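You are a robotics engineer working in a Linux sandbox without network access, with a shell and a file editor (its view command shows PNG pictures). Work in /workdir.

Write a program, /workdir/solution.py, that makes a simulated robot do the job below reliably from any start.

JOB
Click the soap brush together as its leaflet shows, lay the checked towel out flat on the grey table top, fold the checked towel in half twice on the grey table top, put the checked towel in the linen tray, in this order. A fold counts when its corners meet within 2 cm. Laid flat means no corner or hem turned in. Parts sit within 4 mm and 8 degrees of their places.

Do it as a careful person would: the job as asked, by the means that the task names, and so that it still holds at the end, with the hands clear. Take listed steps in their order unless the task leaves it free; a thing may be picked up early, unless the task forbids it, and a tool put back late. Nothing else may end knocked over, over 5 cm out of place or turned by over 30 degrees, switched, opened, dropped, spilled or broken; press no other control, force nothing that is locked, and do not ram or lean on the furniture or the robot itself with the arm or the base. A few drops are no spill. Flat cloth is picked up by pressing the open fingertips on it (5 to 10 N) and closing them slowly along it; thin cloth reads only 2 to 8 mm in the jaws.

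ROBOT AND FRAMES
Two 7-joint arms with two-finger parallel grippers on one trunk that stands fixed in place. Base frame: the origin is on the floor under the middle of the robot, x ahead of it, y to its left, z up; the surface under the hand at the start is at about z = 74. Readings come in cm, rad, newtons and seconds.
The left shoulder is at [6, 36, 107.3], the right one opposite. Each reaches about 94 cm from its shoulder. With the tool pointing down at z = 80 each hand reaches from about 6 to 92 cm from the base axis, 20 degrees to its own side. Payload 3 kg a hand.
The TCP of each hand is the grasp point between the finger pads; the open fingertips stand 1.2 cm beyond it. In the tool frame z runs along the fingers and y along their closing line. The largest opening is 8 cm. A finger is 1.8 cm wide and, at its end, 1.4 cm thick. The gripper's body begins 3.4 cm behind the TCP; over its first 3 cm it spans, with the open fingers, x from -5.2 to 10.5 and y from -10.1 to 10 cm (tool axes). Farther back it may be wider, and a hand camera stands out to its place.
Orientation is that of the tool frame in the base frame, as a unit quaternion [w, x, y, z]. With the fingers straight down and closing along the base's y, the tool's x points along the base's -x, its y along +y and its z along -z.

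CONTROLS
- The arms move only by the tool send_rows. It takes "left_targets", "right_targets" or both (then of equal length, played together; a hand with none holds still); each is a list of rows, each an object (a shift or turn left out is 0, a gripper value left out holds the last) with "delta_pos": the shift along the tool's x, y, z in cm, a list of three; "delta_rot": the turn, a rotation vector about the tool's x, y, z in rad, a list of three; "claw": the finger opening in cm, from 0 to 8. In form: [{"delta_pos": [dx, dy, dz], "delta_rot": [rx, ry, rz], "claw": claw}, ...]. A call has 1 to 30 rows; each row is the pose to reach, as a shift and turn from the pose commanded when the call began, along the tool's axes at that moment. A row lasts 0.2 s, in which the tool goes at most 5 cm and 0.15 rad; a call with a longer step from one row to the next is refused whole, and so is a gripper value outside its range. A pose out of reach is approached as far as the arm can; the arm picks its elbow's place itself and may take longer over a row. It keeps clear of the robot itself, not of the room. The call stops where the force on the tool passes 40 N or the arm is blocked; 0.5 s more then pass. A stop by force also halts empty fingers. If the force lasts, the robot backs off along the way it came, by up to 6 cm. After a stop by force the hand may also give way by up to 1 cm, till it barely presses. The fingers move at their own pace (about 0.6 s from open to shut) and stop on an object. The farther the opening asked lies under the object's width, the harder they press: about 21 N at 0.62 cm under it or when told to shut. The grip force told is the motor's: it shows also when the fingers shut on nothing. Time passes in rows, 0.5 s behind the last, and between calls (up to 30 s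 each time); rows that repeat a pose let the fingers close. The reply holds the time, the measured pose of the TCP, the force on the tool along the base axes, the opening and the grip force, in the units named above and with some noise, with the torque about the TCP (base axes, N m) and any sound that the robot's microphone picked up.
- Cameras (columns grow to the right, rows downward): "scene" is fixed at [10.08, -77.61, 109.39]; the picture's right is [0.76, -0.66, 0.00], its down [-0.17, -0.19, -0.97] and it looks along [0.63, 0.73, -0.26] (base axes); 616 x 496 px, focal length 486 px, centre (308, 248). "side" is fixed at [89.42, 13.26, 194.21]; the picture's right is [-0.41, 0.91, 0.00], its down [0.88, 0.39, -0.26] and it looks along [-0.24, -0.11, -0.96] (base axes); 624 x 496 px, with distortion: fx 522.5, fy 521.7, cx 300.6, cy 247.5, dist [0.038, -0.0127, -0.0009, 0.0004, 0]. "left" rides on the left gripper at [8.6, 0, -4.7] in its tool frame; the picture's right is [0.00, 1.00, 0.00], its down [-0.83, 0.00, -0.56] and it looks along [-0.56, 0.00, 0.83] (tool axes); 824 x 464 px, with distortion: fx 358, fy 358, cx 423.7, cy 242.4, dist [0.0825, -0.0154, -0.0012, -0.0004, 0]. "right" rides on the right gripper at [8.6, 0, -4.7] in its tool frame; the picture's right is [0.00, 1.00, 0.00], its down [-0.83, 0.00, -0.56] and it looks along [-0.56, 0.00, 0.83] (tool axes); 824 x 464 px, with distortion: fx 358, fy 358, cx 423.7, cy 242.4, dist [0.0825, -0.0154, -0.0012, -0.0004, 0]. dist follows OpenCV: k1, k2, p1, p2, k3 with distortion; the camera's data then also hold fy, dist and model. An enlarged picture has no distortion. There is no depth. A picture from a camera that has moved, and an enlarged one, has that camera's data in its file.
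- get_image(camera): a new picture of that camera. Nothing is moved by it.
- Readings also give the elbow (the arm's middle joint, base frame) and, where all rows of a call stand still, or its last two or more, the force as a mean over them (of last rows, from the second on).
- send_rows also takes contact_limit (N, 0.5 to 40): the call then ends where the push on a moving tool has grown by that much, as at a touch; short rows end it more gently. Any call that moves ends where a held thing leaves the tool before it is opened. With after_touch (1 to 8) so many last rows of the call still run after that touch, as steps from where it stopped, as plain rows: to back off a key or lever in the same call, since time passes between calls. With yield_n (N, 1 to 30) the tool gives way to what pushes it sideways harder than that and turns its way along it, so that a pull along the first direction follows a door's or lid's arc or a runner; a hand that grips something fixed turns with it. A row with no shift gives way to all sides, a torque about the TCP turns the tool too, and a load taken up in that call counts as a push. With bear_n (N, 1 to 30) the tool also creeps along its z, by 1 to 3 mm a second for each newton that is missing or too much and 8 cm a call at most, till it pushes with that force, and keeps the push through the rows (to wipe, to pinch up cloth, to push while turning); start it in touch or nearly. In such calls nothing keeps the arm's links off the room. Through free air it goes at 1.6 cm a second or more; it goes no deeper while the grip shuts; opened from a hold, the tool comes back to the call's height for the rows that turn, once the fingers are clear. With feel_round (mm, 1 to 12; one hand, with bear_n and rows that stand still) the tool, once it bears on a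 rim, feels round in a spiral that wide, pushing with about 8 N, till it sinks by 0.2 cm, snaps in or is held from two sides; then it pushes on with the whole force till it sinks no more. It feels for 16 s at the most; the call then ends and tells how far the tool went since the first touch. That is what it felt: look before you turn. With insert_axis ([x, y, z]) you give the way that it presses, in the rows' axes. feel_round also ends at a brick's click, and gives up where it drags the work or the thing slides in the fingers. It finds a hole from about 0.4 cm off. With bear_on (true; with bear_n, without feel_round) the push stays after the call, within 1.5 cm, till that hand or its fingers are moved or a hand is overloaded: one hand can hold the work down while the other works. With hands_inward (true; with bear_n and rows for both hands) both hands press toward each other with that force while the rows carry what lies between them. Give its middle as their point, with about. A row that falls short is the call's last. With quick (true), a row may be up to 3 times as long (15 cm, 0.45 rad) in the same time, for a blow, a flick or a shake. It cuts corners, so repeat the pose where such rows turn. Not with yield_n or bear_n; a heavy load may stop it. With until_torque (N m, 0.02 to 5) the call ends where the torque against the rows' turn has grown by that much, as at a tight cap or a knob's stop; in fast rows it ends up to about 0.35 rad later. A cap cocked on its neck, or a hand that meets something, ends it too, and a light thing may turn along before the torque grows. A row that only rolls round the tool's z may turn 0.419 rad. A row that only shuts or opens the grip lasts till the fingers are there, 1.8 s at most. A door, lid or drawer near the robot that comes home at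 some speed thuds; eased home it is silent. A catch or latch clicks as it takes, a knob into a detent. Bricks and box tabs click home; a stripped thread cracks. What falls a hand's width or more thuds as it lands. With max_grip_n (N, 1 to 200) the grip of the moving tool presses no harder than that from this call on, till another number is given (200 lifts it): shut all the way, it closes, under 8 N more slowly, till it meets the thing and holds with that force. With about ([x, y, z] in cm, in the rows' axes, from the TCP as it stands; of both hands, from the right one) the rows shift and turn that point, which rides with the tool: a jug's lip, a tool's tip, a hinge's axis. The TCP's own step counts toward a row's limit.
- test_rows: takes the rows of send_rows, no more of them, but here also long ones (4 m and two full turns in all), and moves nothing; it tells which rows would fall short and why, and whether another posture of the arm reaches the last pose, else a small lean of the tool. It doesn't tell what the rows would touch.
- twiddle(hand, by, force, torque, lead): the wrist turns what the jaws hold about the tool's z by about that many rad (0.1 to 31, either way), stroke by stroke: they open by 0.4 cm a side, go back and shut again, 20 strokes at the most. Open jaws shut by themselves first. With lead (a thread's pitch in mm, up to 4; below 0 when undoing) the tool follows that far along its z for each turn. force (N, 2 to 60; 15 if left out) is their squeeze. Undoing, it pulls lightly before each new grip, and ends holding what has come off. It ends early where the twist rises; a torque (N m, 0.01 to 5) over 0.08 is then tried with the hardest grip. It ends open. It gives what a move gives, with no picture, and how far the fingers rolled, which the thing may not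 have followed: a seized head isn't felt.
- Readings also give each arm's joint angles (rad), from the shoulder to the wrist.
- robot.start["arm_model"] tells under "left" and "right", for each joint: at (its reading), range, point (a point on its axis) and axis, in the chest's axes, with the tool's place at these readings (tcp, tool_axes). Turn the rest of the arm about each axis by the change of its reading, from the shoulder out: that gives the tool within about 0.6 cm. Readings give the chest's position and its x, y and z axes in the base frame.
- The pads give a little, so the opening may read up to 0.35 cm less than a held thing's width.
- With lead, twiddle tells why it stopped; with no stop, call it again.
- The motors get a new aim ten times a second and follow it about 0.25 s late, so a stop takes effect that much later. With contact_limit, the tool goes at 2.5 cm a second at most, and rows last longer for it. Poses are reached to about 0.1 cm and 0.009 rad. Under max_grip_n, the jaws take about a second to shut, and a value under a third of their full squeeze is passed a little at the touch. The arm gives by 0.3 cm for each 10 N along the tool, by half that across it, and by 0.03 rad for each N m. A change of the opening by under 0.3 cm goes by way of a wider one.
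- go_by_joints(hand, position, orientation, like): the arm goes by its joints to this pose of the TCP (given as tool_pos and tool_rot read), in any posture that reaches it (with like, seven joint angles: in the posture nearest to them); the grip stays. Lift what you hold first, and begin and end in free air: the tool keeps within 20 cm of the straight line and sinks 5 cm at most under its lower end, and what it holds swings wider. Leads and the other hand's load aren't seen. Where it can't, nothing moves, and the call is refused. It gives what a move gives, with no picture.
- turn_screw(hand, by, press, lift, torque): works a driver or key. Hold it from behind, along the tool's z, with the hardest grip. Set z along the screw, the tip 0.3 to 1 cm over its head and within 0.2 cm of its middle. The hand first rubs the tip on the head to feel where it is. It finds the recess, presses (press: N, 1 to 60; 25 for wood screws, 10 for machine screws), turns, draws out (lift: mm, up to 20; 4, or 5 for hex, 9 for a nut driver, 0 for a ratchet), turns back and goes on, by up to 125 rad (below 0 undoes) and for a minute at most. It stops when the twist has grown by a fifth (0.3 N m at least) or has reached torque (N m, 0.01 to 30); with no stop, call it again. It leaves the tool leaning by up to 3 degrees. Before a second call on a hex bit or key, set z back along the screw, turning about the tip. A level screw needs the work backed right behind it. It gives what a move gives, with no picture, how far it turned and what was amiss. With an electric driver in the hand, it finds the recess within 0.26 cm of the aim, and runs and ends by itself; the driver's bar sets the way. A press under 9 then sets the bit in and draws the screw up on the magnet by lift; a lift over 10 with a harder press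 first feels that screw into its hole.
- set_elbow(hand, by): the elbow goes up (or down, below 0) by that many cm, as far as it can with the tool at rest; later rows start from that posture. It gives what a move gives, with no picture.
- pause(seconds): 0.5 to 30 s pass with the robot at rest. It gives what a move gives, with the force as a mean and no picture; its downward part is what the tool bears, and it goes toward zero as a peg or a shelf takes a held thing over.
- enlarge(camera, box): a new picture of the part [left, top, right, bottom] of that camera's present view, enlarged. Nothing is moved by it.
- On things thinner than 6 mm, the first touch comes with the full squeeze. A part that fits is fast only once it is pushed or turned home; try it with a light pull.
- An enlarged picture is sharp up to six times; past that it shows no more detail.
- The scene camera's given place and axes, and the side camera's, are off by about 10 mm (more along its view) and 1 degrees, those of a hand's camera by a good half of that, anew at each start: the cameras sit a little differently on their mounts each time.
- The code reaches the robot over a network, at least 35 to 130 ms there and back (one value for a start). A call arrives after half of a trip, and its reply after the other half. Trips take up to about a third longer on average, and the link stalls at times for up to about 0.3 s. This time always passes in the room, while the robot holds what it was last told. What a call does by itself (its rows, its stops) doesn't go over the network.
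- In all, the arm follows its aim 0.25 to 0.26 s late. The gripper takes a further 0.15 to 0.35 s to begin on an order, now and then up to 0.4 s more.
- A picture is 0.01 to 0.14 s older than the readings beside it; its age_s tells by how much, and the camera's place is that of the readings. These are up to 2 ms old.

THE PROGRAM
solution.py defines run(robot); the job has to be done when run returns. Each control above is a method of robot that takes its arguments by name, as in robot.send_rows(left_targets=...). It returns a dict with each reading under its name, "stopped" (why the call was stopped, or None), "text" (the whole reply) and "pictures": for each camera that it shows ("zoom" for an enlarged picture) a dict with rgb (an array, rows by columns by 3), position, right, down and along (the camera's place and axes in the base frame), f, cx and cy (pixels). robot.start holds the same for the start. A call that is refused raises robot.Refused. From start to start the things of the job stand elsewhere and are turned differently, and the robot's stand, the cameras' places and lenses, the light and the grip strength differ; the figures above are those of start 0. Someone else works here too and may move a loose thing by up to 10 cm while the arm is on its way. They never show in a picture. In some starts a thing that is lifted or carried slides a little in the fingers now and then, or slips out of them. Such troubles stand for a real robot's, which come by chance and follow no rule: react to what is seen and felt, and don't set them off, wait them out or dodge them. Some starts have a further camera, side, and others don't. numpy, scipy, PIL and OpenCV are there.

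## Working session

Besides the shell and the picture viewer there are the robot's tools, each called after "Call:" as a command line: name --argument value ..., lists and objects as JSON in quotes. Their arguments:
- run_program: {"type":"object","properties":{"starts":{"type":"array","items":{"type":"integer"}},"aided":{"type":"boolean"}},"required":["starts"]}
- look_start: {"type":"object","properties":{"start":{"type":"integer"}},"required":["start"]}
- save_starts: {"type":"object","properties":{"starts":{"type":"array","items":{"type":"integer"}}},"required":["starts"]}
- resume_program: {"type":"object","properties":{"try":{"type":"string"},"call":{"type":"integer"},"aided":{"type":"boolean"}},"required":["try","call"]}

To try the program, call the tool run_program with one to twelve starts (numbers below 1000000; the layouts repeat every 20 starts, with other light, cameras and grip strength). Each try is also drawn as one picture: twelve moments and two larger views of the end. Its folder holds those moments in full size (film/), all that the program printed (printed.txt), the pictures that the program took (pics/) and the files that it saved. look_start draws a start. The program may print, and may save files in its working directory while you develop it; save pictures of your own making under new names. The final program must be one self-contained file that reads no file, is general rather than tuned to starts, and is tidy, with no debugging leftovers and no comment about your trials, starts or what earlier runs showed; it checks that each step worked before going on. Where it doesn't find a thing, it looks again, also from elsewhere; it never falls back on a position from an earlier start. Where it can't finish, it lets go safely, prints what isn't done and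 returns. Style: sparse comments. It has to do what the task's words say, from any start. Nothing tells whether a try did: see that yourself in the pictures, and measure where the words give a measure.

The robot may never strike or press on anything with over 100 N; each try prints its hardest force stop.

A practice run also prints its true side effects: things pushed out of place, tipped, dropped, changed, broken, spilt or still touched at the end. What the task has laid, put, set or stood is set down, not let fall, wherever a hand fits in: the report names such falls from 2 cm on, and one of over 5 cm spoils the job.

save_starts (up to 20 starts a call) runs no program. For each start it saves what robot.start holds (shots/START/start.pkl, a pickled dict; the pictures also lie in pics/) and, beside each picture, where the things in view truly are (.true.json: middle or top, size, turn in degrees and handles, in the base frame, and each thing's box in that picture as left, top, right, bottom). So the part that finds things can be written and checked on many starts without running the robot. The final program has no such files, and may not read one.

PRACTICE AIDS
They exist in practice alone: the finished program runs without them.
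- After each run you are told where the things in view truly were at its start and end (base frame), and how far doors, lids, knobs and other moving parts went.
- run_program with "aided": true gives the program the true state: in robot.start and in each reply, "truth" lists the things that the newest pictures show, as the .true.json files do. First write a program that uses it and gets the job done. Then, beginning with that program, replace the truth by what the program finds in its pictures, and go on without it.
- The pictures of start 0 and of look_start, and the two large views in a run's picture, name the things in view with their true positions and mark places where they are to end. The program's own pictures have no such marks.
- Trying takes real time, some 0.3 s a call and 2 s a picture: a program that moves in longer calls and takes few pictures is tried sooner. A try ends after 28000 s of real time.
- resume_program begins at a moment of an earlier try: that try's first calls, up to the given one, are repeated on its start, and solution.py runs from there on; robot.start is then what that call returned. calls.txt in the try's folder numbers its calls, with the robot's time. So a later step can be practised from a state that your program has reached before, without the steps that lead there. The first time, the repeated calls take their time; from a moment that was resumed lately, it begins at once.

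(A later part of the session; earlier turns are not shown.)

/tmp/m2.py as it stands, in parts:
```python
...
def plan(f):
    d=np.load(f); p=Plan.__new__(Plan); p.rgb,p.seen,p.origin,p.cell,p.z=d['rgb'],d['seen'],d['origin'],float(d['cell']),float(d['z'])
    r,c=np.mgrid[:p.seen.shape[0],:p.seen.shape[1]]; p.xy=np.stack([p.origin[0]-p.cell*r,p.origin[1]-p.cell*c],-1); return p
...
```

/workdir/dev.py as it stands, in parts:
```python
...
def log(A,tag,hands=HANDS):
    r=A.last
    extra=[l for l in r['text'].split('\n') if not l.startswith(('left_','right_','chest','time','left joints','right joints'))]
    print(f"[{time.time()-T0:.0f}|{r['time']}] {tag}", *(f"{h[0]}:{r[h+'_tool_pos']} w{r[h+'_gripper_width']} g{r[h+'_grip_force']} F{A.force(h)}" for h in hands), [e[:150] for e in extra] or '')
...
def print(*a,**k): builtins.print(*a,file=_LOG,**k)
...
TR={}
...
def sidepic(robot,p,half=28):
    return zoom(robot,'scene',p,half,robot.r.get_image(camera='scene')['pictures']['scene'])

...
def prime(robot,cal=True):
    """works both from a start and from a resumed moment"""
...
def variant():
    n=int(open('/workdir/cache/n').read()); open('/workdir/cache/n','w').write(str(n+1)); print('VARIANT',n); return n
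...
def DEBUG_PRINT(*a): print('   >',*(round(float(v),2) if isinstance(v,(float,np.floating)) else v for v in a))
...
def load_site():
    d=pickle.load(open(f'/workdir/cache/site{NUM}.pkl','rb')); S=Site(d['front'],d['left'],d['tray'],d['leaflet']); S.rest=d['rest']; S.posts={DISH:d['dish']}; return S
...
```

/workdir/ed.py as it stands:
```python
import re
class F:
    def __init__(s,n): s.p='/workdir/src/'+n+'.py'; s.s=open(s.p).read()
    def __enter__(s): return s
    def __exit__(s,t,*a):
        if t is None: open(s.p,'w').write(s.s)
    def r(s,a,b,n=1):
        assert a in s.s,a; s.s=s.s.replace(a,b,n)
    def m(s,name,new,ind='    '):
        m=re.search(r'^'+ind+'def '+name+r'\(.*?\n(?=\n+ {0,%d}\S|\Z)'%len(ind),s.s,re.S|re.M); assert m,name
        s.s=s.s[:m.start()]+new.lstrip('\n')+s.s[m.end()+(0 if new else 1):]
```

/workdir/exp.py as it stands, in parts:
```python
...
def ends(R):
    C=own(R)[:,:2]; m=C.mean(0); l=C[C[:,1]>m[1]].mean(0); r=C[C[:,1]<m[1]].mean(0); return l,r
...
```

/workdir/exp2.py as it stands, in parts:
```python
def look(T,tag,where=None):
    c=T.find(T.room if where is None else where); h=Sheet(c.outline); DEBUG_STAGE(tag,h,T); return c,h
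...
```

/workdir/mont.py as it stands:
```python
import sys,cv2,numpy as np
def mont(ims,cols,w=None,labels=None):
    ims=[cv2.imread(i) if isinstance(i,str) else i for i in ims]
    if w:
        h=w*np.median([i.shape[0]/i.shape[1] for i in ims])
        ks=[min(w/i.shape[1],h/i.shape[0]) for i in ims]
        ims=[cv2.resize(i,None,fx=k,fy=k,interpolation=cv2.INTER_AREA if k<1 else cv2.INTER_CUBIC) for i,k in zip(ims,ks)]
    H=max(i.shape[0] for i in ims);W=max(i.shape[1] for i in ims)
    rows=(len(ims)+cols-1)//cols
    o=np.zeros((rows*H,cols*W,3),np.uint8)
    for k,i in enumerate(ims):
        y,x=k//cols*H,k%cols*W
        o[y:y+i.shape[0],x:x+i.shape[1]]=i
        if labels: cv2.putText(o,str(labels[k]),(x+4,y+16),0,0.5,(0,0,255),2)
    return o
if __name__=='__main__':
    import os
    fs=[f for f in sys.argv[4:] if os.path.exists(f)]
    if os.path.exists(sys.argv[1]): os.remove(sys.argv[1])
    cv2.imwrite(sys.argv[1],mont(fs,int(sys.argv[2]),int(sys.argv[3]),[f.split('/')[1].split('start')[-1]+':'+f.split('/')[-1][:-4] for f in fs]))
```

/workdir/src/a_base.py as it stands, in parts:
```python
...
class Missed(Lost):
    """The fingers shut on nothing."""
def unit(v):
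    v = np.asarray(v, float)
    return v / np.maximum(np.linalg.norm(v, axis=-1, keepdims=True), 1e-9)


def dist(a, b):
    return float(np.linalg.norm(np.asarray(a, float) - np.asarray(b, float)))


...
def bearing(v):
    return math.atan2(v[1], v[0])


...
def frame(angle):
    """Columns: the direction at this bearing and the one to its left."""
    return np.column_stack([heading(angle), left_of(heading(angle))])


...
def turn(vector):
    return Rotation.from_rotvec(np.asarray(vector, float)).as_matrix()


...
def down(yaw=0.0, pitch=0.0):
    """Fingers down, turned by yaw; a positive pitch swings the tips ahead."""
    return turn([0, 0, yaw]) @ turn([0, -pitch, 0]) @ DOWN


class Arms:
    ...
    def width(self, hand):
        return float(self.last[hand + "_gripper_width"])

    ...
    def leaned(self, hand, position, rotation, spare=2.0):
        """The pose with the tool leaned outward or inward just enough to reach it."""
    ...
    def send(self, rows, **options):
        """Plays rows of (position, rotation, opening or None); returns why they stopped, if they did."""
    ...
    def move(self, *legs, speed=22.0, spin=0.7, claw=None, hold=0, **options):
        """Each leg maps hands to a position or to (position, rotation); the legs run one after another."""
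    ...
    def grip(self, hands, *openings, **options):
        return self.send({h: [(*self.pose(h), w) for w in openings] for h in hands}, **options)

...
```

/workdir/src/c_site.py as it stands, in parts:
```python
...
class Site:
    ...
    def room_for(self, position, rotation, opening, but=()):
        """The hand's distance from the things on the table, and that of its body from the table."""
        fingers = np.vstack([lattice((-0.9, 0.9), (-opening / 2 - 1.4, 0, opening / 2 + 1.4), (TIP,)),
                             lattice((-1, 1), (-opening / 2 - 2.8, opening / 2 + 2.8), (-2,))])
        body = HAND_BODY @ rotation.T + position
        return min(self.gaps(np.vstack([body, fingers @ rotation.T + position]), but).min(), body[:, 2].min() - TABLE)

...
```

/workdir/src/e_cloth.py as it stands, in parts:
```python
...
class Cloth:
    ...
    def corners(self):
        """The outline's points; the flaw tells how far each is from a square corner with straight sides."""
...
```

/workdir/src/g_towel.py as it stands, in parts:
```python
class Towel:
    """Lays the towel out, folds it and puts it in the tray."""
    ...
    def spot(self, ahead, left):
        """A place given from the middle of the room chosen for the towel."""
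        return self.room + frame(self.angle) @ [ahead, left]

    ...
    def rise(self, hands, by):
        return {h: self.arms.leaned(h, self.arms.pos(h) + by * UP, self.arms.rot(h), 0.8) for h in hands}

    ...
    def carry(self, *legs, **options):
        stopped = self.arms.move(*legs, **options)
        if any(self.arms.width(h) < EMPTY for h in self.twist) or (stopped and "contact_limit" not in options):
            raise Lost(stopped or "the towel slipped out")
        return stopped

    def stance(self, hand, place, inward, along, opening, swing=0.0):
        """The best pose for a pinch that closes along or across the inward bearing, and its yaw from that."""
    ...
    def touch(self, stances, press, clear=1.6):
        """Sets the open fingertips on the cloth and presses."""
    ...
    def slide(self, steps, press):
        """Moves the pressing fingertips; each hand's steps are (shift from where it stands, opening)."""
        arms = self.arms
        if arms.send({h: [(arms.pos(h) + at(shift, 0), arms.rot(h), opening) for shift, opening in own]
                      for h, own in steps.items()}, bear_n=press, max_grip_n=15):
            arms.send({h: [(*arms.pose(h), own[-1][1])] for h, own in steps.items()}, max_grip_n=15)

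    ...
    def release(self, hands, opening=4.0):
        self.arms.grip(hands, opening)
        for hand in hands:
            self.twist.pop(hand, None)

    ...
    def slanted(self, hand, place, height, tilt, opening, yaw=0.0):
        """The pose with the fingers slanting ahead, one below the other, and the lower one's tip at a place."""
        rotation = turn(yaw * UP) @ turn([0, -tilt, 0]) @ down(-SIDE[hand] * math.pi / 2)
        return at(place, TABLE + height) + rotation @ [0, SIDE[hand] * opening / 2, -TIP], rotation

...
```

```bash
cd /workdir && cat > flat.py <<'E'
import sys,glob,re,numpy as np
rows=[]
for r in sys.argv[1:]:
  for d in sorted(glob.glob(f'runs/{r}_start*')):
    L=open(d+'/log.txt').read().split('\n'); tr=None
    for i,l in enumerate(L):
        if l.startswith('     truth'): tr=eval(l[10:])
        m=re.match(r'STAGE (-1|0) @(\d+) mid\S* ?.*?L\[(.*?)\] W\[(.*?)\] r(\S+) b(\S+) a(\S+)',l)
        if m and float(m[7])>0.955:
            C=np.array(tr[0]); D=lambda a,b:np.linalg.norm((C[a]-C[b])[:2])
            nx=next((x for x in L[i+1:] if x.startswith('STAGE')),'')
            rows.append((float(m[6]),f"{d[5:8]}/{d.split('start')[1]}:{m[2]} s{m[1]} L{min(map(float,m[3].split()))} W{min(map(float,m[4].split()))} r{m[5]} b{m[6]} a{m[7]} | o{tr[1]} dg{min(D(0,2),D(1,3)):.1f} z{C[:,2].max()-74:.1f} "+(re.sub(r'@.*open \S+','',nx[6:]).replace('  ',' ') if m[1]=='0' else '')))
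for b,s in sorted(rows):
    if b<1.6: print(s)
E
python3 flat.py 102
```

```text
102/80:152 s-1 L45.3 W32.0 r1.2 b0.3 a0.973 | o0.96 dg56.9 z0.5 
102/95:584 s0 L46.3 W32.6 r0.9 b0.3 a0.991 | o0.96 dg56.8 z1.2 1 PAIRS [0.3 0.1] [ 0.3 -0.3]
102/80:404 s-1 L45.0 W32.4 r1.0 b0.4 a0.975 | o0.95 dg53.9 z3.2 
102/80:411 s0 L46.1 W32.3 r0.8 b0.4 a0.990 | o0.98 dg56.8 z0.7 1 PAIRS [-0.1 0.4] [-0.3 0.1]
102/98:447 s0 L46.6 W32.8 r0.7 b0.4 a1.000 | o0.97 dg56.9 z1.2 1 PAIRS [0.1 0.1] [ 0.2 -0.2]
102/80:159 s0 L46.7 W33.1 r0.6 b0.5 a1.013 | o1.0 dg57.4 z0.5 1 PAIRS [-0.2 0.2] [-0.3 0.2]
102/81:147 s0 L45.5 W32.8 r1.1 b0.6 a0.979 | o0.96 dg56.9 z0.2 1 PAIRS [0.2 0.2] [-0.1 0.1]
102/93:188 s0 L47.0 W33.3 r0.9 b0.6 a1.008 | o0.99 dg57.1 z0.7 1 PAIRS [-0.2 0.8] [-0.3 0.3]
102/93:272 s0 L46.7 W32.8 r0.7 b0.6 a0.998 | o0.98 dg56.6 z0.8 1 PAIRS [ 0.1 -0.6] [ 0.4 -0.9]
102/93:551 s0 L46.6 W32.7 r0.7 b0.6 a1.003 | o0.98 dg56.6 z0.9 1 PAIRS [-0.3 0.4] [-0.5 0.5]
102/97:385 s-1 L44.9 W31.9 r1.1 b0.6 a0.968 | o0.94 dg55.2 z0.5 
102/97:392 s0 L46.6 W32.7 r0.6 b0.6 a1.000 | o0.97 dg55.7 z0.5 1 PAIRS [0. 0.3] [0.3 1.2]
102/98:145 s0 L45.7 W32.7 r1.0 b0.6 a0.980 | o0.95 dg56.8 z1.0 1 PAIRS [0.1 0.5] [ 0. -0.1]
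102/84:145 s-1 L45.8 W32.0 r0.7 b0.7 a0.970 | o0.95 dg56.1 z0.1 
102/84:508 s0 L46.9 W33.3 r0.6 b0.7 a1.007 | o0.99 dg56.1 z0.7 1 PAIRS [0.4 0.8] [0.1 1. ]
102/85:385 s0 L45.8 W33.0 r0.8 b0.7 a0.996 | o0.98 dg55.3 z0.7 1 PAIRS [0.4 0. ] [-1.1 -2.1]
102/87:225 s-1 L45.4 W32.1 r1.2 b0.7 a0.970 | o0.95 dg56.6 z1.2 
102/87:428 s0 L46.2 W32.0 r1.0 b0.7 a0.982 | o0.96 dg54.1 z1.0 1 PAIRS [-0.6 3.2] [-0.1 0.2]
102/91:300 s-1 L46.0 W30.7 r1.0 b0.7 a0.966 | o0.94 dg51.8 z0.1 
102/80:311 s0 L46.9 W32.1 r0.7 b0.8 a0.992 | o0.97 dg56.8 z0.7 1 PAIRS [-0.2 0.4] [-0.3 -0.2]
102/84:360 s0 L46.8 W32.8 r0.7 b0.8 a0.997 | o0.97 dg56.5 z0.9 1 PAIRS [-0.1 0. ] [0. 0.7]
102/84:483 s-1 L46.4 W31.5 r0.5 b0.8 a0.979 | o0.97 dg55.6 z1.9 
102/84:632 s-1 L44.2 W32.3 r1.3 b0.8 a0.959 | o0.94 dg54.5 z0.6 
102/87:232 s0 L46.7 W33.0 r0.7 b0.8 a1.007 | o0.99 dg57.1 z0.8 1 PAIRS [0. 0.2] [-0.1 -0.4]
102/87:421 s-1 L45.8 W31.7 r1.0 b0.8 a0.979 | o0.96 dg53.9 z1.0 
102/84:473 s-1 L46.4 W30.5 r0.7 b0.9 a0.965 | o0.96 dg55.3 z2.5 
102/98:691 s-1 L44.8 W31.7 r1.8 b0.9 a0.957 | o0.94 dg56.1 z2.0 
102/80:304 s-1 L46.2 W30.9 r1.1 b1.0 a0.978 | o0.97 dg56.7 z0.7 
102/84:152 s0 L46.9 W32.7 r0.8 b1.0 a0.998 | o0.98 dg56.9 z0.1 1 PAIRS [0.2 0. ] [-0.4 -0.1]
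102/85:155 s-1 L44.3 W32.0 r1.9 b1.0 a0.957 | o0.94 dg53.9 z1.8 
102/85:378 s-1 L44.4 W32.8 r0.9 b1.0 a0.970 | o0.94 dg54.7 z0.8 
102/85:566 s-1 L45.2 W32.4 r1.1 b1.0 a0.975 | o0.94 dg53.6 z0.8 
102/87:580 s-1 L46.8 W31.5 r1.5 b1.0 a0.999 | o0.97 dg54.6 z1.0 
102/87:587 s-1 L46.8 W31.6 r1.5 b1.0 a0.998 | o0.99 dg54.7 z1.1 
102/87:665 s0 L46.8 W32.2 r1.1 b1.0 a0.981 | o0.95 dg52.4 z1.4 1 PAIRS [-0.2 3.9] [-0.5 2.3]
102/93:391 s0 L46.4 W32.4 r1.2 b1.0 a0.984 | o0.96 dg54.6 z1.4 1 PAIRS [-0.2 0.8] [-0.3 0.6]
102/97:478 s0 L46.5 W32.7 r0.8 b1.0 a0.999 | o0.97 dg54.8 z0.5 1 PAIRS [1.3 2. ] [0.3 0.6]
102/85:263 s0 L46.7 W33.4 r0.8 b1.1 a1.008 | o0.98 dg54.8 z0.9 1 PAIRS [0.1 0.4] [-0.2 3.4]
102/85:573 s0 L46.7 W33.1 r0.9 b1.1 a1.008 | o0.98 dg54.3 z0.9 1 PAIRS [ 0.5 -0.2] [-1. -2.6]
102/87:554 s-1 L46.8 W31.6 r0.8 b1.1 a0.989 | o0.96 dg55.4 z1.1 
102/87:561 s-1 L46.6 W31.6 r1.0 b1.1 a0.992 | o0.97 dg55.2 z1.1 
102/87:658 s-1 L45.7 W32.2 r1.2 b1.1 a0.964 | o0.94 dg52.0 z1.4 
102/91:613 s-1 L47.1 W29.9 r0.9 b1.1 a0.963 | o0.96 dg52.2 z0.6 
102/95:365 s-1 L45.4 W31.7 r1.3 b1.1 a0.971 | o0.94 dg55.0 z1.1 
102/95:372 s0 L46.3 W32.8 r1.0 b1.1 a0.992 | o0.97 dg55.1 z1.2 1 PAIRS [ 0.2 -0.5] [ 0.3 -0.7]
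102/95:490 s0 L46.9 W32.5 r1.2 b1.1 a0.997 | o0.97 dg55.7 z1.3 1 PAIRS [ 0.7 -0.5] [ 0.3 -0.7]
102/96:549 s-1 L46.4 W32.1 r1.6 b1.1 a0.977 | o0.97 dg54.9 z0.7 
102/97:574 s0 L45.7 W32.3 r0.9 b1.1 a0.979 | o0.95 dg54.4 z1.2 -1 PAIRS [3.9 0.7] [-0.5 -0.5]
102/84:598 s-1 L46.9 W33.1 r0.9 b1.2 a1.005 | o0.98 dg54.6 z1.3 
102/84:608 s-1 L47.2 W33.1 r0.9 b1.2 a1.012 | o0.98 dg55.0 z1.1 
102/88:312 s-1 L47.2 W32.4 r0.9 b1.2 a0.986 | o0.98 dg53.7 z1.5 
102/91:551 s-1 L45.3 W31.2 r1.5 b1.2 a0.956 | o0.97 dg54.4 z0.5 
102/98:334 s-1 L44.9 W32.3 r1.1 b1.2 a0.957 | o0.93 dg53.2 z0.9 
102/84:502 s-1 L46.9 W33.0 r1.2 b1.3 a1.001 | o0.98 dg55.0 z0.7 
102/84:678 s-1 L46.7 W32.8 r1.7 b1.3 a0.990 | o0.97 dg54.8 z1.5 
102/85:168 s-1 L46.7 W32.4 r1.2 b1.3 a0.999 | o0.98 dg54.4 z0.9 
102/85:189 s-1 L47.0 W33.3 r1.1 b1.3 a1.015 | o1.0 dg55.2 z0.7 
102/85:196 s-1 L47.1 W33.5 r1.0 b1.3 a1.017 | o0.99 dg54.8 z0.7 
102/88:261 s-1 L47.0 W33.0 r0.9 b1.3 a1.003 | o0.99 dg53.5 z0.8 
102/88:296 s-1 L44.1 W32.1 r1.5 b1.3 a0.956 | o0.94 dg51.9 z2.6 
102/93:538 s-1 L45.8 W31.0 r1.6 b1.3 a0.965 | o0.94 dg55.0 z0.7 
102/84:495 s-1 L45.9 W32.1 r1.3 b1.4 a0.980 | o0.96 dg54.7 z0.7 
102/84:591 s-1 L44.9 W32.5 r1.0 b1.4 a0.972 | o0.94 dg53.9 z1.3 
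102/84:639 s-1 L46.6 W33.0 r1.0 b1.4 a0.998 | o0.97 dg55.2 z0.6 
102/91:542 s-1 L46.6 W32.5 r1.2 b1.4 a0.988 | o0.97 dg53.3 z0.4 
102/93:182 s-1 L47.0 W33.2 r1.0 b1.4 a1.003 | o0.98 dg56.2 z0.7 
102/96:485 s-1 L44.7 W31.7 r1.2 b1.4 a0.966 | o0.95 dg54.9 z0.6 
102/84:645 s-1 L46.6 W33.0 r1.0 b1.5 a0.997 | o0.97 dg55.2 z0.6 
102/85:162 s-1 L46.7 W32.9 r1.2 b1.5 a1.002 | o0.98 dg54.2 z1.0 
102/88:210 s-1 L46.7 W32.6 r1.2 b1.5 a0.986 | o0.98 dg53.2 z1.0 
102/88:252 s-1 L46.2 W32.8 r0.9 b1.5 a0.994 | o0.97 dg52.3 z0.8 
102/88:303 s-1 L46.3 W33.1 r1.1 b1.5 a1.008 | o0.98 dg52.7 z1.3 
102/93:175 s-1 L45.9 W32.3 r1.3 b1.5 a0.982 | o0.96 dg55.6 z0.9 
102/95:484 s-1 L46.4 W32.4 r1.3 b1.5 a0.985 | o0.96 dg54.7 z1.3 
102/96:475 s-1 L46.5 W32.7 r1.0 b1.5 a1.001 | o0.98 dg55.4 z0.5 
102/96:605 s-1 L45.2 W31.9 r1.8 b1.5 a0.972 | o0.95 dg54.2 z1.2 
```

```bash
cd /workdir && cat corn.py; python3 corn.py 102 8 85:385,263 87:428,232 97:392,478 84:508,152 95:372 93:391
```

```text
"""corn.py RUN cols start:call,call ... -> crops of the bluntest corner (or k after slash)"""
import sys,glob
exec(open('/workdir/dev.py').read())
ims=[]
for a in sys.argv[3:]:
    s,cs=a.split(':')
    for c in cs.split(','):
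        c,_,k=c.partition('/')
        f=glob.glob(f'runs/{sys.argv[1]}_start{s}/d/{int(c):03d}_*.png')[0]; v=loadview(f,pickle.load(open(f'cache/m{s}.pkl','rb')))
        C=np.array(v.truth['checked towel']['own_corners']); cl=Cloth(Plan(v,C.mean(0)[:2],(19,27),74.2)); h=Sheet(cl.outline)
        k=int(k) if k else h.blunt.argmax(); p=h.corners[k]; i=np.linalg.norm(C[:,:2]-p,axis=1).argmin(); m=p+2.5*np.sign(h.middle-p)
        g=np.stack(np.meshgrid(np.linspace(5,-5,240),np.linspace(5,-5,240),indexing='ij'),-1)+m
        im=cv2.remap(v.rgb,v.pixels(np.dstack([g,np.full((240,240),74.2)])).astype(np.float32),None,cv2.INTER_CUBIC)[:,:,::-1].copy()
        q=(m+5-v.slide(C[i],74.2)[:2])*24; cv2.circle(im,(int(q[1]),int(q[0])),3,(0,0,255),1)
        cv2.putText(im,f'{s}:{c} c{i} z{C[i,2]-74:.1f} b{h.blunt[k]:.1f}',(2,14),0,0.5,(0,0,255),1); ims.append(im)
n=int(sys.argv[2]); ims+=[ims[0]*0]*(-len(ims)%n)
cv2.imwrite('v/a.jpg',np.vstack([np.hstack(ims[i:i+n]) for i in range(0,len(ims),n)]))
```

View /workdir/v/a.jpg

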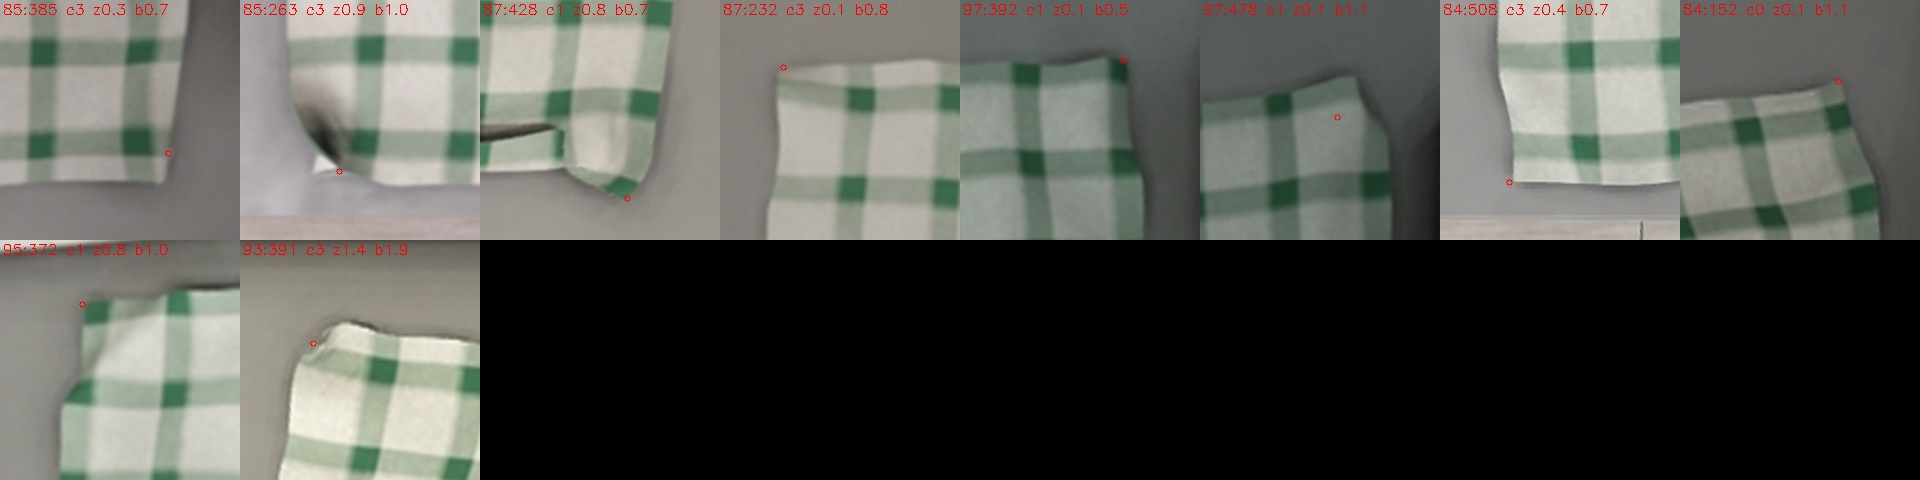

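```bash
cd /workdir && python3 - <<'E'
from ed import F
with F('g_towel') as f:
    f.m('holding','''
    def holding(self, hand, place, height, inward, but=(), tilt=0.0):
        """The pose in which a hand holds its pinch so that the cloth leaves it at the given bearing."""
        for extra in np.arange(0, 20, 0.5):
            point = at(place, TABLE + height + extra)
            rotation = self.arms.leaned(hand, point + TIP * UP, turn([0, -tilt, 0]) @ down(inward + self.twist[hand]), 1.2)[1]
            position = point - TIP * rotation[:, 2]
            if self.site.room_for(position, rotation, 4, but) > 0.5:
                break
        return position, rotation
''')
    f.m('both','''
    def both(self, ahead, span, height, slant=0.0, veer=0.0, tilt=0.0):
        """Poses for both hands abreast; the slant turns their pinches toward cloth that lies ahead."""
        return {h: self.holding(h, self.spot(*(frame(veer) @ [0, SIDE[h] * span / 2] + [ahead, 0])), height,
                                self.angle + veer - SIDE[h] * (math.pi / 2 - slant), tilt=tilt) for h in HANDS}
''')
    f.r("span, height, 0, 0, -self.angle)","span, height, veer=-self.angle)")
    f.m('take_jutting','''
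    def take_jutting(self, places, thickness):
        """Slips each lower finger under cloth that juts over the table's edge, raises it and shuts the other on it."""
        def poses(ahead, height, tilt, opening=8.0):
            return {h: self.slanted(h, (self.site.front - MARGIN + ahead, y), height, tilt, opening) for h, y in places.items()}

        self.carry(*(poses(*point) for point in SCOOP[:3]), claw=dict.fromkeys(places, 8))
        self.carry(*(poses(*point) for point in SCOOP[3:]), speed=6)
        self.arms.send({h: [(*poses(*SCOOP[-1], w)[h], w) for w in np.linspace(7.5, 0, 13)] for h in places}, max_grip_n=16)
        self.take_hold(dict.fromkeys(places, 0.0), thickness)
''')
    f.m('take_hold','''
    def take_hold(self, twists, thickness):
        arms = self.arms
        arms.move(self.rise(twists, 0.8), claw=dict.fromkeys(twists, 0), hold=2, max_grip_n=16)
        DEBUG_PRINT("pinched", *(f"{h[0]} {arms.width(h)}" for h in twists))
        if not all(thickness[0] < arms.width(h) < thickness[1] for h in twists):
            self.release(twists)
            raise Missed("the pinch did not take the cloth as it should")
        self.twist.update(twists)
''')
    f.r("self.take_hold(stances, ANY_PLIES)","self.take_hold({h: s[2] for h, s in stances.items()}, ANY_PLIES)")
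    f.r("self.take_jutting(near, brink, TWO_PLIES)","self.take_jutting({near: brink[1]}, TWO_PLIES)")
    f.m('aside','''
    def aside(self, hand, far=True):
        """A pose out of the other hand's way; the nearer one is over the table, in case the cloth clings to a finger."""
        place = (52, SIDE[hand] * max(46, SIDE[hand] * self.room[1] + 56)) if far else self.spot(-3, 31 * SIDE[hand])
        return self.arms.leaned(hand, at(place, TABLE + 38), down())
''')
    f.r('''{"left": self.aside("left"), "right": self.lookout''','''{"left": self.aside("left", middle[1] > self.room[1] + 4), "right": self.lookout''')
    f.r("self.carry(self.rise([hand], 12), {hand: self.aside(hand)})","self.carry(self.rise([hand], 12), {hand: self.aside(hand, False)})")
E
cat >> exp2.py <<'E'
def turnover(R,T,sheet,inset=1.3,wipe=3.0,tilt=0.55,jut=1.9):
    A=T.arms; ends=dict(zip(HANDS,sheet.corners[[0,3]])); mid=sheet.corners[[0,3]].mean(0); half=min(LONG,sheet.lengths[0]+3)/2
    S,shifts={},{}
    for h in HANDS:
        S[h]=T.stance(h,ends[h]+4.3*sheet.ahead-3.8*SIDE[h]*sheet.left,bearing(sheet.ahead),False,3.0)
        shifts[h]=np.array([T.site.front-MARGIN-jut,mid[1]+SIDE[h]*half])-ends[h]
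    T.touch(S,4); T.slide({h:[(k*shifts[h],3) for k in np.linspace(0.1,1,10)] for h in HANDS},4)
    c,s=look(T,'j')
    T.take_jutting({h:p[1]-SIDE[h]*inset for h,p in zip(HANDS,s.corners[[0,3]])},(0.07,1))
    span=T.span()-0.6; brink=T.site.front-T.room[0]
    T.carry(T.both(brink+1,span,8,tilt=0.4),T.both(brink+6,span,25),T.both(brink+2,span,38),T.both(brink-6,span,38),hold=2)
    sidepic(R,at(T.spot(brink-6,0),95),30)
    T.carry(*(T.both(a,span,z,tilt=t) for a,z,t in ((brink-6,22,0),(-10,12,0),(4,5,0.3),(10,3.5,tilt),(14,1.2,tilt))),speed=16)
    sidepic(R,A.pos('right'),12)
    T.release(HANDS,2.0)
    if wipe: A.move({h:A.pos(h)+[wipe,0,0] for h in HANDS},speed=6)
    return look(T,'f')
def diag():
    C=np.array(TR['checked towel']['own_corners']); D=lambda a,b:round(dist(C[a,:2],C[b,:2]),1); print('   > diag',D(0,2),D(1,3),'sides',D(0,1),D(1,2),D(2,3),D(3,0),'z',C[:,2]-74)
E
cat > solution.py <<'E'
exec(open('/workdir/dev.py').read()); exec(open('/workdir/exp2.py').read())
@guarded
def run(robot):
    SHOW.clear(); R,A,E=prime(robot); T=Towel(A,E,load_site()); v=variant()
    c,h=look(T,'a'); diag()
    for k in range(2): c,h=turnover(R,T,h,wipe=3*k); diag()
E
echo 0 > cache/n
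```

```text
(no output)
```

Call:
resume_program --try "102_start88" --call 201 --aided true

```text
start 88: the program ran to its end; ended at 457 s after 40 calls; force stops 0; side effects: check towel is still touched; picture: runs/147_start88/film.png
truly, at the start (base frame, cm): brush dish middle [65.0, 16.3, 75.0], turned -173.0 degrees; bristle head middle [55.5, 31.2, 76.1], turned 173.0 degrees; brush seal middle [83.1, 37.0, 74.9], turned -96.0 degrees; soap chamber middle [71.4, 28.0, 76.2], turned -146.0 degrees; push top middle [53.7, 21.5, 74.9], turned -106.0 degrees; checked towel middle [58.3, -7.6, 75.9], its own corners [[54.9, 4.6, 74.1], [62.6, -3.0, 74.1], [63.2, -3.8, 76.8], [49.7, -16.5, 74.1]], 24% lying open; grey table top top [72.8, -4.8, 74.0], turned -90.0 degrees; linen tray top [64.3, -34.9, 74.6], turned -82.0 degrees; linen tray middle [64.3, -34.9, 75.4], turned -82.0 degrees
truly, at the end (base frame, cm): brush dish middle [59.6, 38.2, 75.0], turned -170.0 degrees; bristle head middle [59.6, 38.2, 76.9], turned 173.0 degrees; brush seal middle [59.6, 38.2, 77.9], turned -7.0 degrees; soap chamber middle [59.6, 38.2, 80.4], turned -158.0 degrees; push top middle [59.6, 38.2, 82.9], turned -107.0 degrees; checked towel middle [54.8, 4.5, 74.0], its own corners [[39.0, -18.1, 76.9], [70.4, -17.1, 74.6], [71.2, 28.7, 74.1], [39.2, 24.4, 73.4]], 96% lying open; grey table top top [72.8, -4.8, 74.0], turned -90.0 degrees; linen tray top [64.3, -34.9, 74.6], turned -82.0 degrees; linen tray middle [64.3, -34.9, 75.4], turned -82.0 degrees; ring rest middle [83.1, 36.9, 74.3], turned -96.0 degrees
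truly, parts that move: door lever turns from 0 (shut) to 40 (open) degrees: -0 at the start, -0 to -0 on the way, -0 at the end
```

```bash
cd /workdir && cat > last.sh <<'E'
#!/bin/bash
# last.sh N cols w : brief logs + pictures of the last N tries
cd /workdir; fs=""; for d in $(ls -d runs/* | tail -$1); do echo "== $d"; grep -E "^STAGE|^RES|   > |Error|Lost|Missed|Failed|reach|passed its|other arm|line [0-9]|VARIANT" $d/log.txt | cut -c1-230; fs="$fs $(ls $d/d/*sidepic*.png $d/d/*plan.jpg 2>/dev/null | sort | tail -${P:-99})"; done; python3 mont.py v/a.jpg ${2:-4} ${3:-400} $fs; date
E
./last.sh 1 5 380
```

```text
== runs/147_start88
VARIANT 0
STAGE a @006 mid[-0.  0.] L[46.4 46.9] W[32.5 32.9] r1.4 b1.7 a0.988 open 0.97
   > diag 57.4 51.6 sides 31.7 44.7 32.0 44.0 z [1.  0.1 0.4 1. ]
STAGE j @013 mid[-4. -0.] L[46.9 46.6] W[30.6 30.8] r1.1 b1.3 a0.924 open 0.97
   > pinched l 0.2 r 0.22
STAGE f @026 mid[1. 0.] L[46.6 46.5] W[32.3 33.6] r1.1 b1.1 a1.002 open 0.97
   > diag 58.0 52.1 sides 32.2 44.5 32.1 45.1 z [0.1 0.6 0.1 0.5]
STAGE j @033 mid[-4.  1.] L[47.  47.3] W[29.6 30.4] r0.8 b1.1 a0.911 open 0.96
   > pinched l 0.0 r 0.2
  File "<string>", line 126, in run
  File "solution.py", line 6, in run
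  File "<string>", line 38, in turnover
  File "/workdir/src/g_towel.py", line 445, in take_jutting
  File "/workdir/src/g_towel.py", line 142, in take_hold
    raise Missed("the pinch did not take the cloth as it should")
<run_path>.Missed: the pinch did not take the cloth as it should
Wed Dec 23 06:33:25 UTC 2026
```

View /workdir/v/a.jpg

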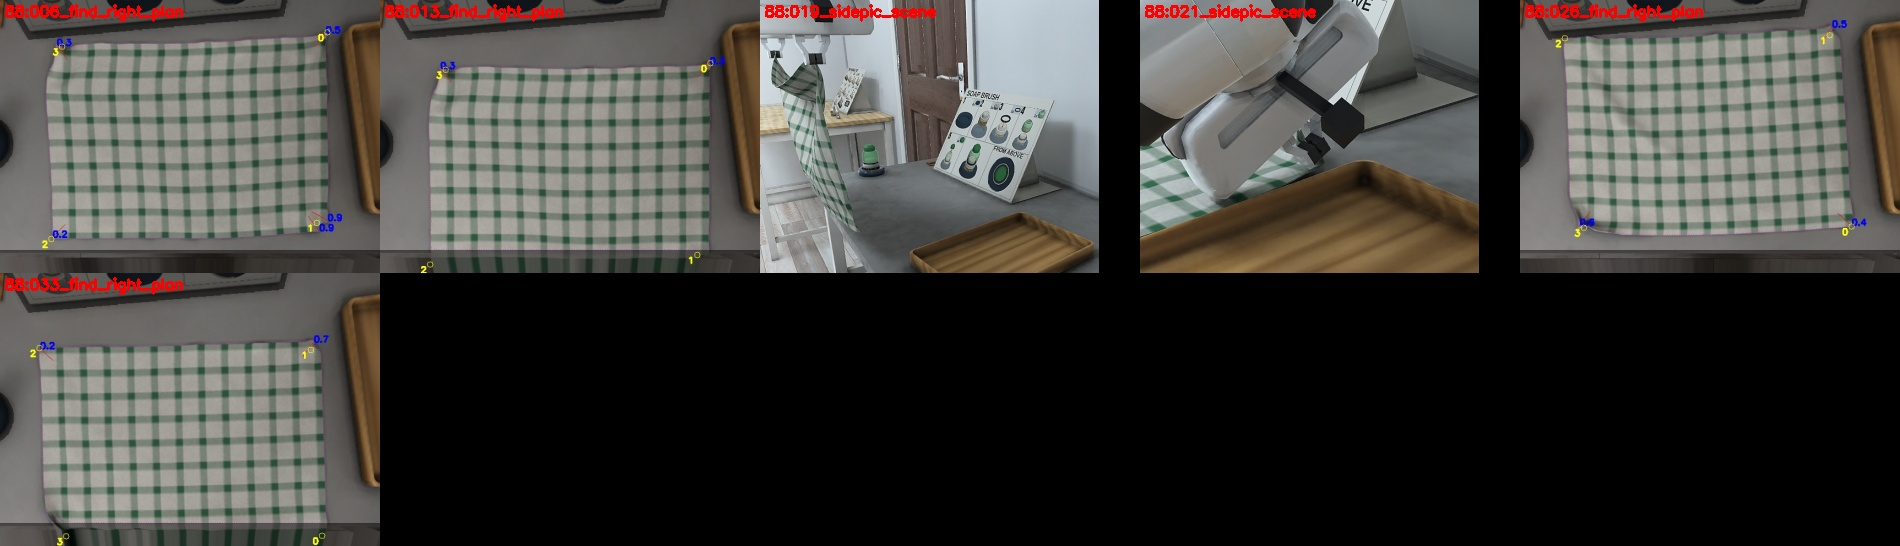

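```bash
cd /workdir && python3 corn.py 147 6 88:6/1,6/3,26/0,26/2,26/1,26/3; python3 - <<'E'
import sys,glob,re,numpy as np
n=[0,0]
for d in sorted(glob.glob('/workdir/runs/102_start*')+glob.glob('/workdir/runs/084_start*')):
    out=[]
    for l in open(d+'/log.txt').read().split('\n'):
        if l.startswith('     truth'): tr=eval(l[10:])
        m=re.match(r'STAGE (-1|0) @(\d+) .* a(\d\.\d+)',l)
        if m and float(m[3])>0.94:
            C=np.array(tr[0]); D=lambda a,b:np.linalg.norm((C[a]-C[b])[:2]); out.append(f"{57.4-D(0,2):.0f}/{57.4-D(1,3):.0f}")
        m=re.match(r'   > (skim|smooth|renew|lay|hang)',l)
        if m and (not out or out[-1]!=m[1][:2]): out.append(m[1][:2])
        if l.startswith('STAGE 0'): out.append('|')
    if '102' in d: print(d[-7:],' '.join(out))
E
```

```text
start80 ha -0/1 sm -0/0 | ha sm 0/1 sm -0/1 | ha sm 0/4 sm 0/1 | ha -0/8
start81 ha 1/1 | ha sk 1/5 la 1/4 sk 0/5 re 2/5 re 3/5 re sk 1/6 ha
start84 ha 1/1 sm 0/0 | ha sm 0/1 | ha re sk sm -0/2 sm -0/2 la -1/3 sm -1/2 sk -1/1 | ha 1/4 sm -0/3 sk -0/2 re 1/3 sm 0/2 sk 0/2 re 0/6 sk -0/3
start85 ha 1/4 sm -0/3 sk -0/3 la sk -1/2 sm -1/3 re la re 0/5 sk -1/3 | ha la sk -0/3 sm -0/2 | ha -0/4 sm -1/3 |
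start87 ha 1/1 sm 0/0 | ha re sm -1/3 sm -0/3 | ha re 2/3 sm 0/2 sm 1/2 la 0/4 sm -1/3 sm -1/3 re la ha 0/5 sm -0/5 | ha
start88 ha 1/6 sm 0/6 sk 1/4 ha 1/6 sm -0/5 sk 0/4 ha 2/6 sm 0/5 sk 1/4 ha re sk -0/7 ha 1/9 sk -0/7 re sk -1/7 ha sk -1/8 re 3/9 re 4/9 re sk 1/9 re sk 0/7 ha 1/10 sk -0/9
start91 ha 0/6 sm -0/5 sk -0/5 la -0/6 sk -0/5 re sk la 0/11 la 1/12 ha re la re sk 1/6 ha 1/5 sm -0/4 sk 1/3 ha sm 6/4 sk 5/2 sm 5/3 re
start93 ha -0/2 sm -0/1 sk -0/0 | ha sk 0/2 sm -1/1 | ha sm -1/3 | ha re la re 1/2 sm 0/2 sk 0/1 | ha re
start95 ha 0/2 sm -0/2 | ha 1/3 sm -0/3 sk -0/2 | ha 1/1 sm 0/1 | ha 2/2
start96 ha -1/4 sk -1/3 sm -1/3 la -0/3 sk -0/3 re -0/7 sk la re ha sk la -0/3 sk -1/2 re 0/4 sm -0/3 sk -0/2 re 2/3 re sm 1/3 sk sm 0/3 la 2/3 re 3/3 re 0/5 sk 0/3 sm -0/3 re 1/4 ha
start97 ha sm 0/5 sm 0/5 sk ha 0/2 sm -1/2 | ha sk -0/3 | ha re 2/3 | ha 1/5
start98 ha 1/1 | ha sk sm 1/5 sm 0/5 re 0/6 sk 0/4 sm 0/4 la sk -1/5 re ha 1/1 sm 0/-0 | ha la 0/6 sk -0/5 re -0/6 sk -0/5 re la ha 1/1
```

View /workdir/v/a.jpg

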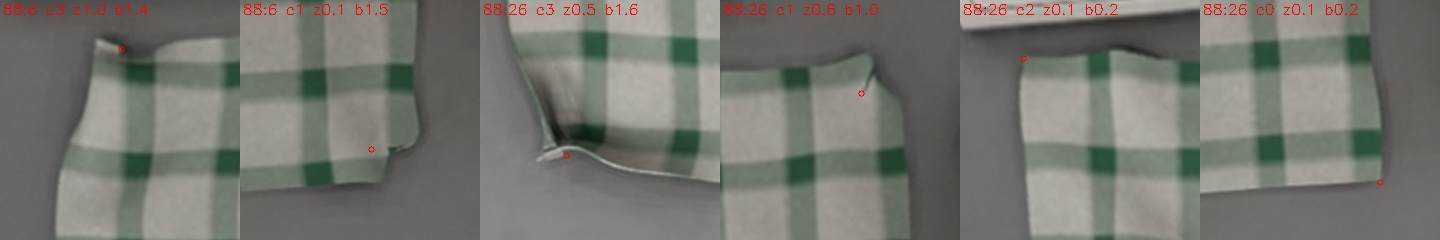

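```bash
cd /workdir && cat >> exp2.py <<'E'
def iron(R,T,sheet,k,light=2.5,hard=12,depth=4.2,op=0.5):
    A=T.arms; hand=HANDS[k//2]; other=OTHER[hand]; inward=unit(-SIDE[hand]*sheet.left+sheet.ahead*(1 if k in(0,3) else -1)); c=sheet.corners[k]
    S={hand:T.stance(hand,c+depth*inward,bearing(inward),False,op),other:T.stance(other,c+31*inward,bearing(inward),False,6)}
    T.touch(S,light); A.grip([hand],None,None,bear_n=light,bear_on=True)
    T.slide({other:[(s*inward,6) for s in np.linspace(0.5,depth+2.5,12)]},hard); log(A,'   > drawn')
    c,h=look(T,'i'); diag(); return h
E
cat > solution.py <<'E'
exec(open('/workdir/dev.py').read()); exec(open('/workdir/exp2.py').read())
@guarded
def run(robot):
    SHOW.clear(); R,A,E=prime(robot); T=Towel(A,E,load_site()); v=variant()
    c,h=look(T,'a'); diag()
    h0=h; h=iron(R,T,h,1)
    h.corners[3]=h.corners[2]-33*h.ahead
    T.touch({k:T.stance(k,h.middle+[4,SIDE[k]*16],0,False,6) for k in HANDS},4); T.slide({k:[(s*(T.room-[2,0]-(h.corners[1]+h.corners[3])/2),6) for s in np.linspace(0.1,1,8)] for k in HANDS},4)
    c,h=look(T,'m'); h.corners[3]=h.corners[2]-33*h.ahead; h=iron(R,T,h,3)
E
echo 0 > cache/n
```

```text
(no output)
```

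Call:
resume_program --try "102_start88" --call 201 --aided true

```text
start 88: the program ran to its end; ended at 430 s after 29 calls; force stops 0; side effects: none; picture: runs/148_start88/film.png
truly, at the start (base frame, cm): brush dish middle [65.0, 16.3, 75.0], turned -173.0 degrees; bristle head middle [55.5, 31.2, 76.1], turned 173.0 degrees; brush seal middle [83.1, 37.0, 74.9], turned -96.0 degrees; soap chamber middle [71.4, 28.0, 76.2], turned -146.0 degrees; push top middle [53.7, 21.5, 74.9], turned -106.0 degrees; checked towel middle [58.3, -7.6, 75.9], its own corners [[54.9, 4.6, 74.1], [62.6, -3.0, 74.1], [63.2, -3.8, 76.8], [49.7, -16.5, 74.1]], 24% lying open; grey table top top [72.8, -4.8, 74.0], turned -90.0 degrees; linen tray top [64.3, -34.9, 74.6], turned -82.0 degrees; linen tray middle [64.3, -34.9, 75.4], turned -82.0 degrees
truly, at the end (base frame, cm): brush dish middle [59.6, 38.2, 75.0], turned -170.0 degrees; bristle head middle [59.6, 38.2, 76.9], turned 173.0 degrees; brush seal middle [59.6, 38.2, 77.9], turned -7.0 degrees; soap chamber middle [59.6, 38.2, 80.4], turned -158.0 degrees; push top middle [59.6, 38.2, 82.9], turned -107.0 degrees; checked towel middle [59.5, 3.3, 74.2], its own corners [[76.0, -18.5, 75.0], [44.4, -18.1, 74.1], [42.7, 24.9, 74.4], [74.0, 25.9, 74.6]], 91% lying open; grey table top top [72.8, -4.8, 74.0], turned -90.0 degrees; linen tray top [64.3, -34.9, 74.6], turned -82.0 degrees; soap brush leaflet middle [89.8, 10.1, 87.3], turned -85.0 degrees
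```

```bash
cd /workdir && ./last.sh 1 4 480
```

```text
== runs/148_start88
VARIANT 0
STAGE a @006 mid[-0.  0.] L[46.4 46.9] W[32.5 32.9] r1.4 b1.6 a0.988 open 0.97
   > diag 57.4 51.6 sides 31.7 44.7 32.0 44.0 z [1.  0.1 0.4 1. ]
[23|392.0]    > drawn l:[72.79, 24.04, 75.67] w0.46 g0.1 F[-2.5 -0.8  1.3] r:[50.47, 0.23, 75.36] w5.94 g0.1 F[ 3.5  4.3 11.8] 
STAGE i @014 mid[-2. -1.] L[44.4 43.6] W[32.  32.1] r1.9 b1.4 a0.898 open 0.88
   > diag 55.3 50.0 sides 31.3 43.1 30.8 42.1 z [1.6 0.1 0.4 0.6]
STAGE m @021 mid[-2. -1.] L[45.4 44.1] W[32.4 32. ] r1.7 b1.4 a0.922 open 0.91
[66|423.0]    > drawn l:[68.59, 7.68, 75.35] w5.93 g0.0 F[-3.6 -3.9 13.5] r:[46.45, -16.96, 75.42] w0.47 g0.0 F[1.3 0.6 2.9] 
STAGE i @029 mid[-1.  0.] L[44.9 45.6] W[32.3 32.4] r1.4 b1.1 a0.930 open 0.91
   > diag 54.7 53.0 sides 31.6 43.0 31.3 44.4 z [1.  0.1 0.4 0.6]
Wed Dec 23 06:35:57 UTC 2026
```

View /workdir/v/a.jpg

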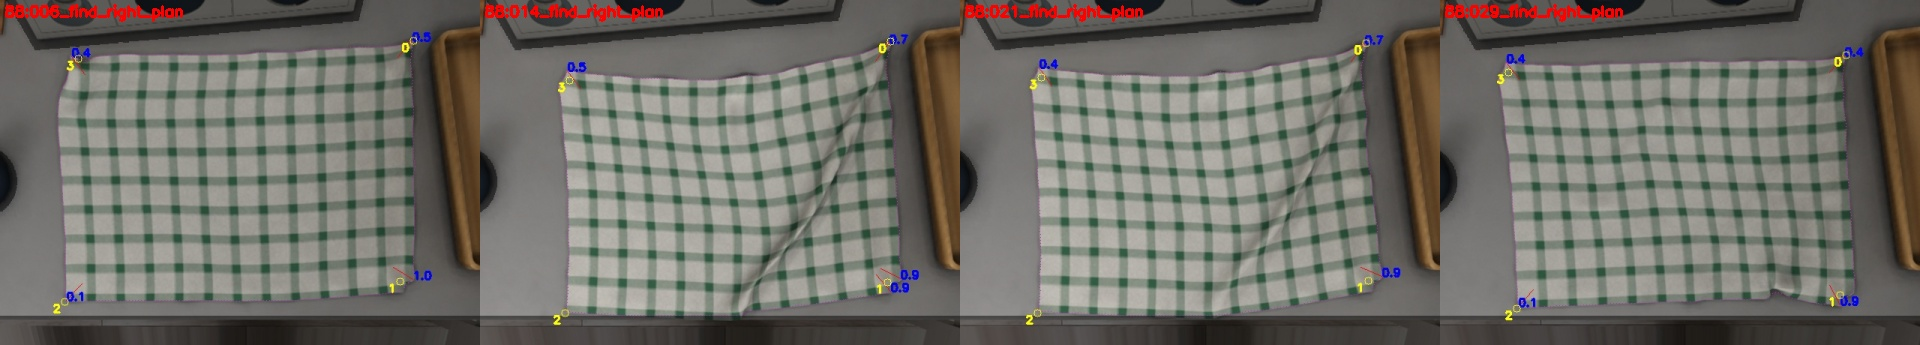

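```bash
cd /workdir && cat >> exp2.py <<'E'
def stress(R,T,sheet,kind,n,grip=15):
    A=T.arms
    for i in range(n):
        C=np.array(TR['checked towel']['own_corners'])[[1,3],:2]; S={}; out={}
        for p in C:
            k=np.linalg.norm(sheet.corners-p,axis=1).argmin(); hand=HANDS[k//2]; u,v=-SIDE[hand]*sheet.left,sheet.ahead*(1 if k in(0,3) else -1); c=sheet.corners[k]+np.random.normal(0,0.25,2); out[hand]=-unit(u+v)
            if i%2: u,v=v,u
            S[hand]=T.stance(hand,c+4.5*u+1.5*v,bearing(v),False,3.8) if kind=='H' else T.stance(hand,c+1.7*(u+v),bearing(u+v),False,4.5)
        S={h:s for h,s in S.items() if s}
        T.touch(S,6); A.grip(S,None,0,0,bear_n=6,max_grip_n=grip); w=[A.width(h) for h in S]
        home={h:A.pos(h) for h in S}
        A.move({h:A.leaned(h,home[h]+at(-4*out[h],12),A.rot(h),0.8) for h in S},hold=2,max_grip_n=grip); print('   > w',w,[(A.width(h),A.last[h+'_grip_force']) for h in S])
        A.move({h:A.leaned(h,home[h]+at(0.5*out[h],1),S[h][1],0.3) for h in S}); A.grip(S,4); c,sheet=look(T,kind); diag()
    return sheet
E
cat > solution.py <<'E'
exec(open('/workdir/dev.py').read()); exec(open('/workdir/exp2.py').read())
@guarded
def run(robot):
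    SHOW.clear(); R,A,E=prime(robot); T=Towel(A,E,load_site()); v=variant()
    c,h=look(T,'a'); diag()
    h=stress(R,T,h,'H',2,5); h=stress(R,T,h,'H',2,15); h=stress(R,T,h,'D',2,5); h=stress(R,T,h,'D',1,15)
E
echo 0 > cache/n
```

```text
(no output)
```

Call:
resume_program --try "084_start79" --call 198 --aided true

```text
start 79: the program ran to its end; ended at 489 s after 76 calls; force stops 2, the hardest at 40 N; side effects: none; picture: runs/149_start79/film.png
truly, at the start (base frame, cm): brush dish middle [82.0, 11.7, 75.0], turned 114.0 degrees; bristle head middle [58.4, 31.6, 76.1], turned -90.0 degrees; brush seal middle [83.3, 28.8, 74.9], turned -125.0 degrees; soap chamber middle [70.7, 13.5, 76.2], turned 113.0 degrees; push top middle [62.0, 24.0, 74.9], turned 41.0 degrees; checked towel middle [72.6, -1.7, 75.9], its own corners [[69.1, 10.2, 74.1], [76.8, 2.4, 74.1], [79.7, -0.7, 74.1], [63.6, -15.9, 74.1]], 24% lying open; grey table top top [82.7, -4.8, 74.0], turned -90.0 degrees; linen tray top [73.9, -39.5, 74.6], turned -94.0 degrees; ring rest middle [83.3, 28.8, 74.3], turned -125.0 degrees; linen tray middle [73.9, -39.5, 75.4], turned -94.0 degrees
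truly, at the end (base frame, cm): brush dish middle [70.4, 38.1, 75.0], turned 109.0 degrees; bristle head middle [70.3, 38.2, 76.9], turned -91.0 degrees; brush seal middle [70.3, 38.2, 77.9], turned -124.0 degrees; soap chamber middle [70.3, 38.2, 80.4], turned 170.0 degrees; push top middle [70.3, 38.2, 82.9], turned 41.0 degrees; checked towel middle [68.0, -1.1, 74.3], its own corners [[82.1, 21.9, 74.1], [52.0, 20.8, 74.1], [52.3, -23.5, 74.2], [82.2, -16.7, 74.2]], 87% lying open; grey table top top [82.7, -4.8, 74.0], turned -90.0 degrees; linen tray top [73.9, -39.5, 74.6], turned -94.0 degrees; ring rest middle [83.3, 28.8, 74.3], turned -125.0 degrees
```

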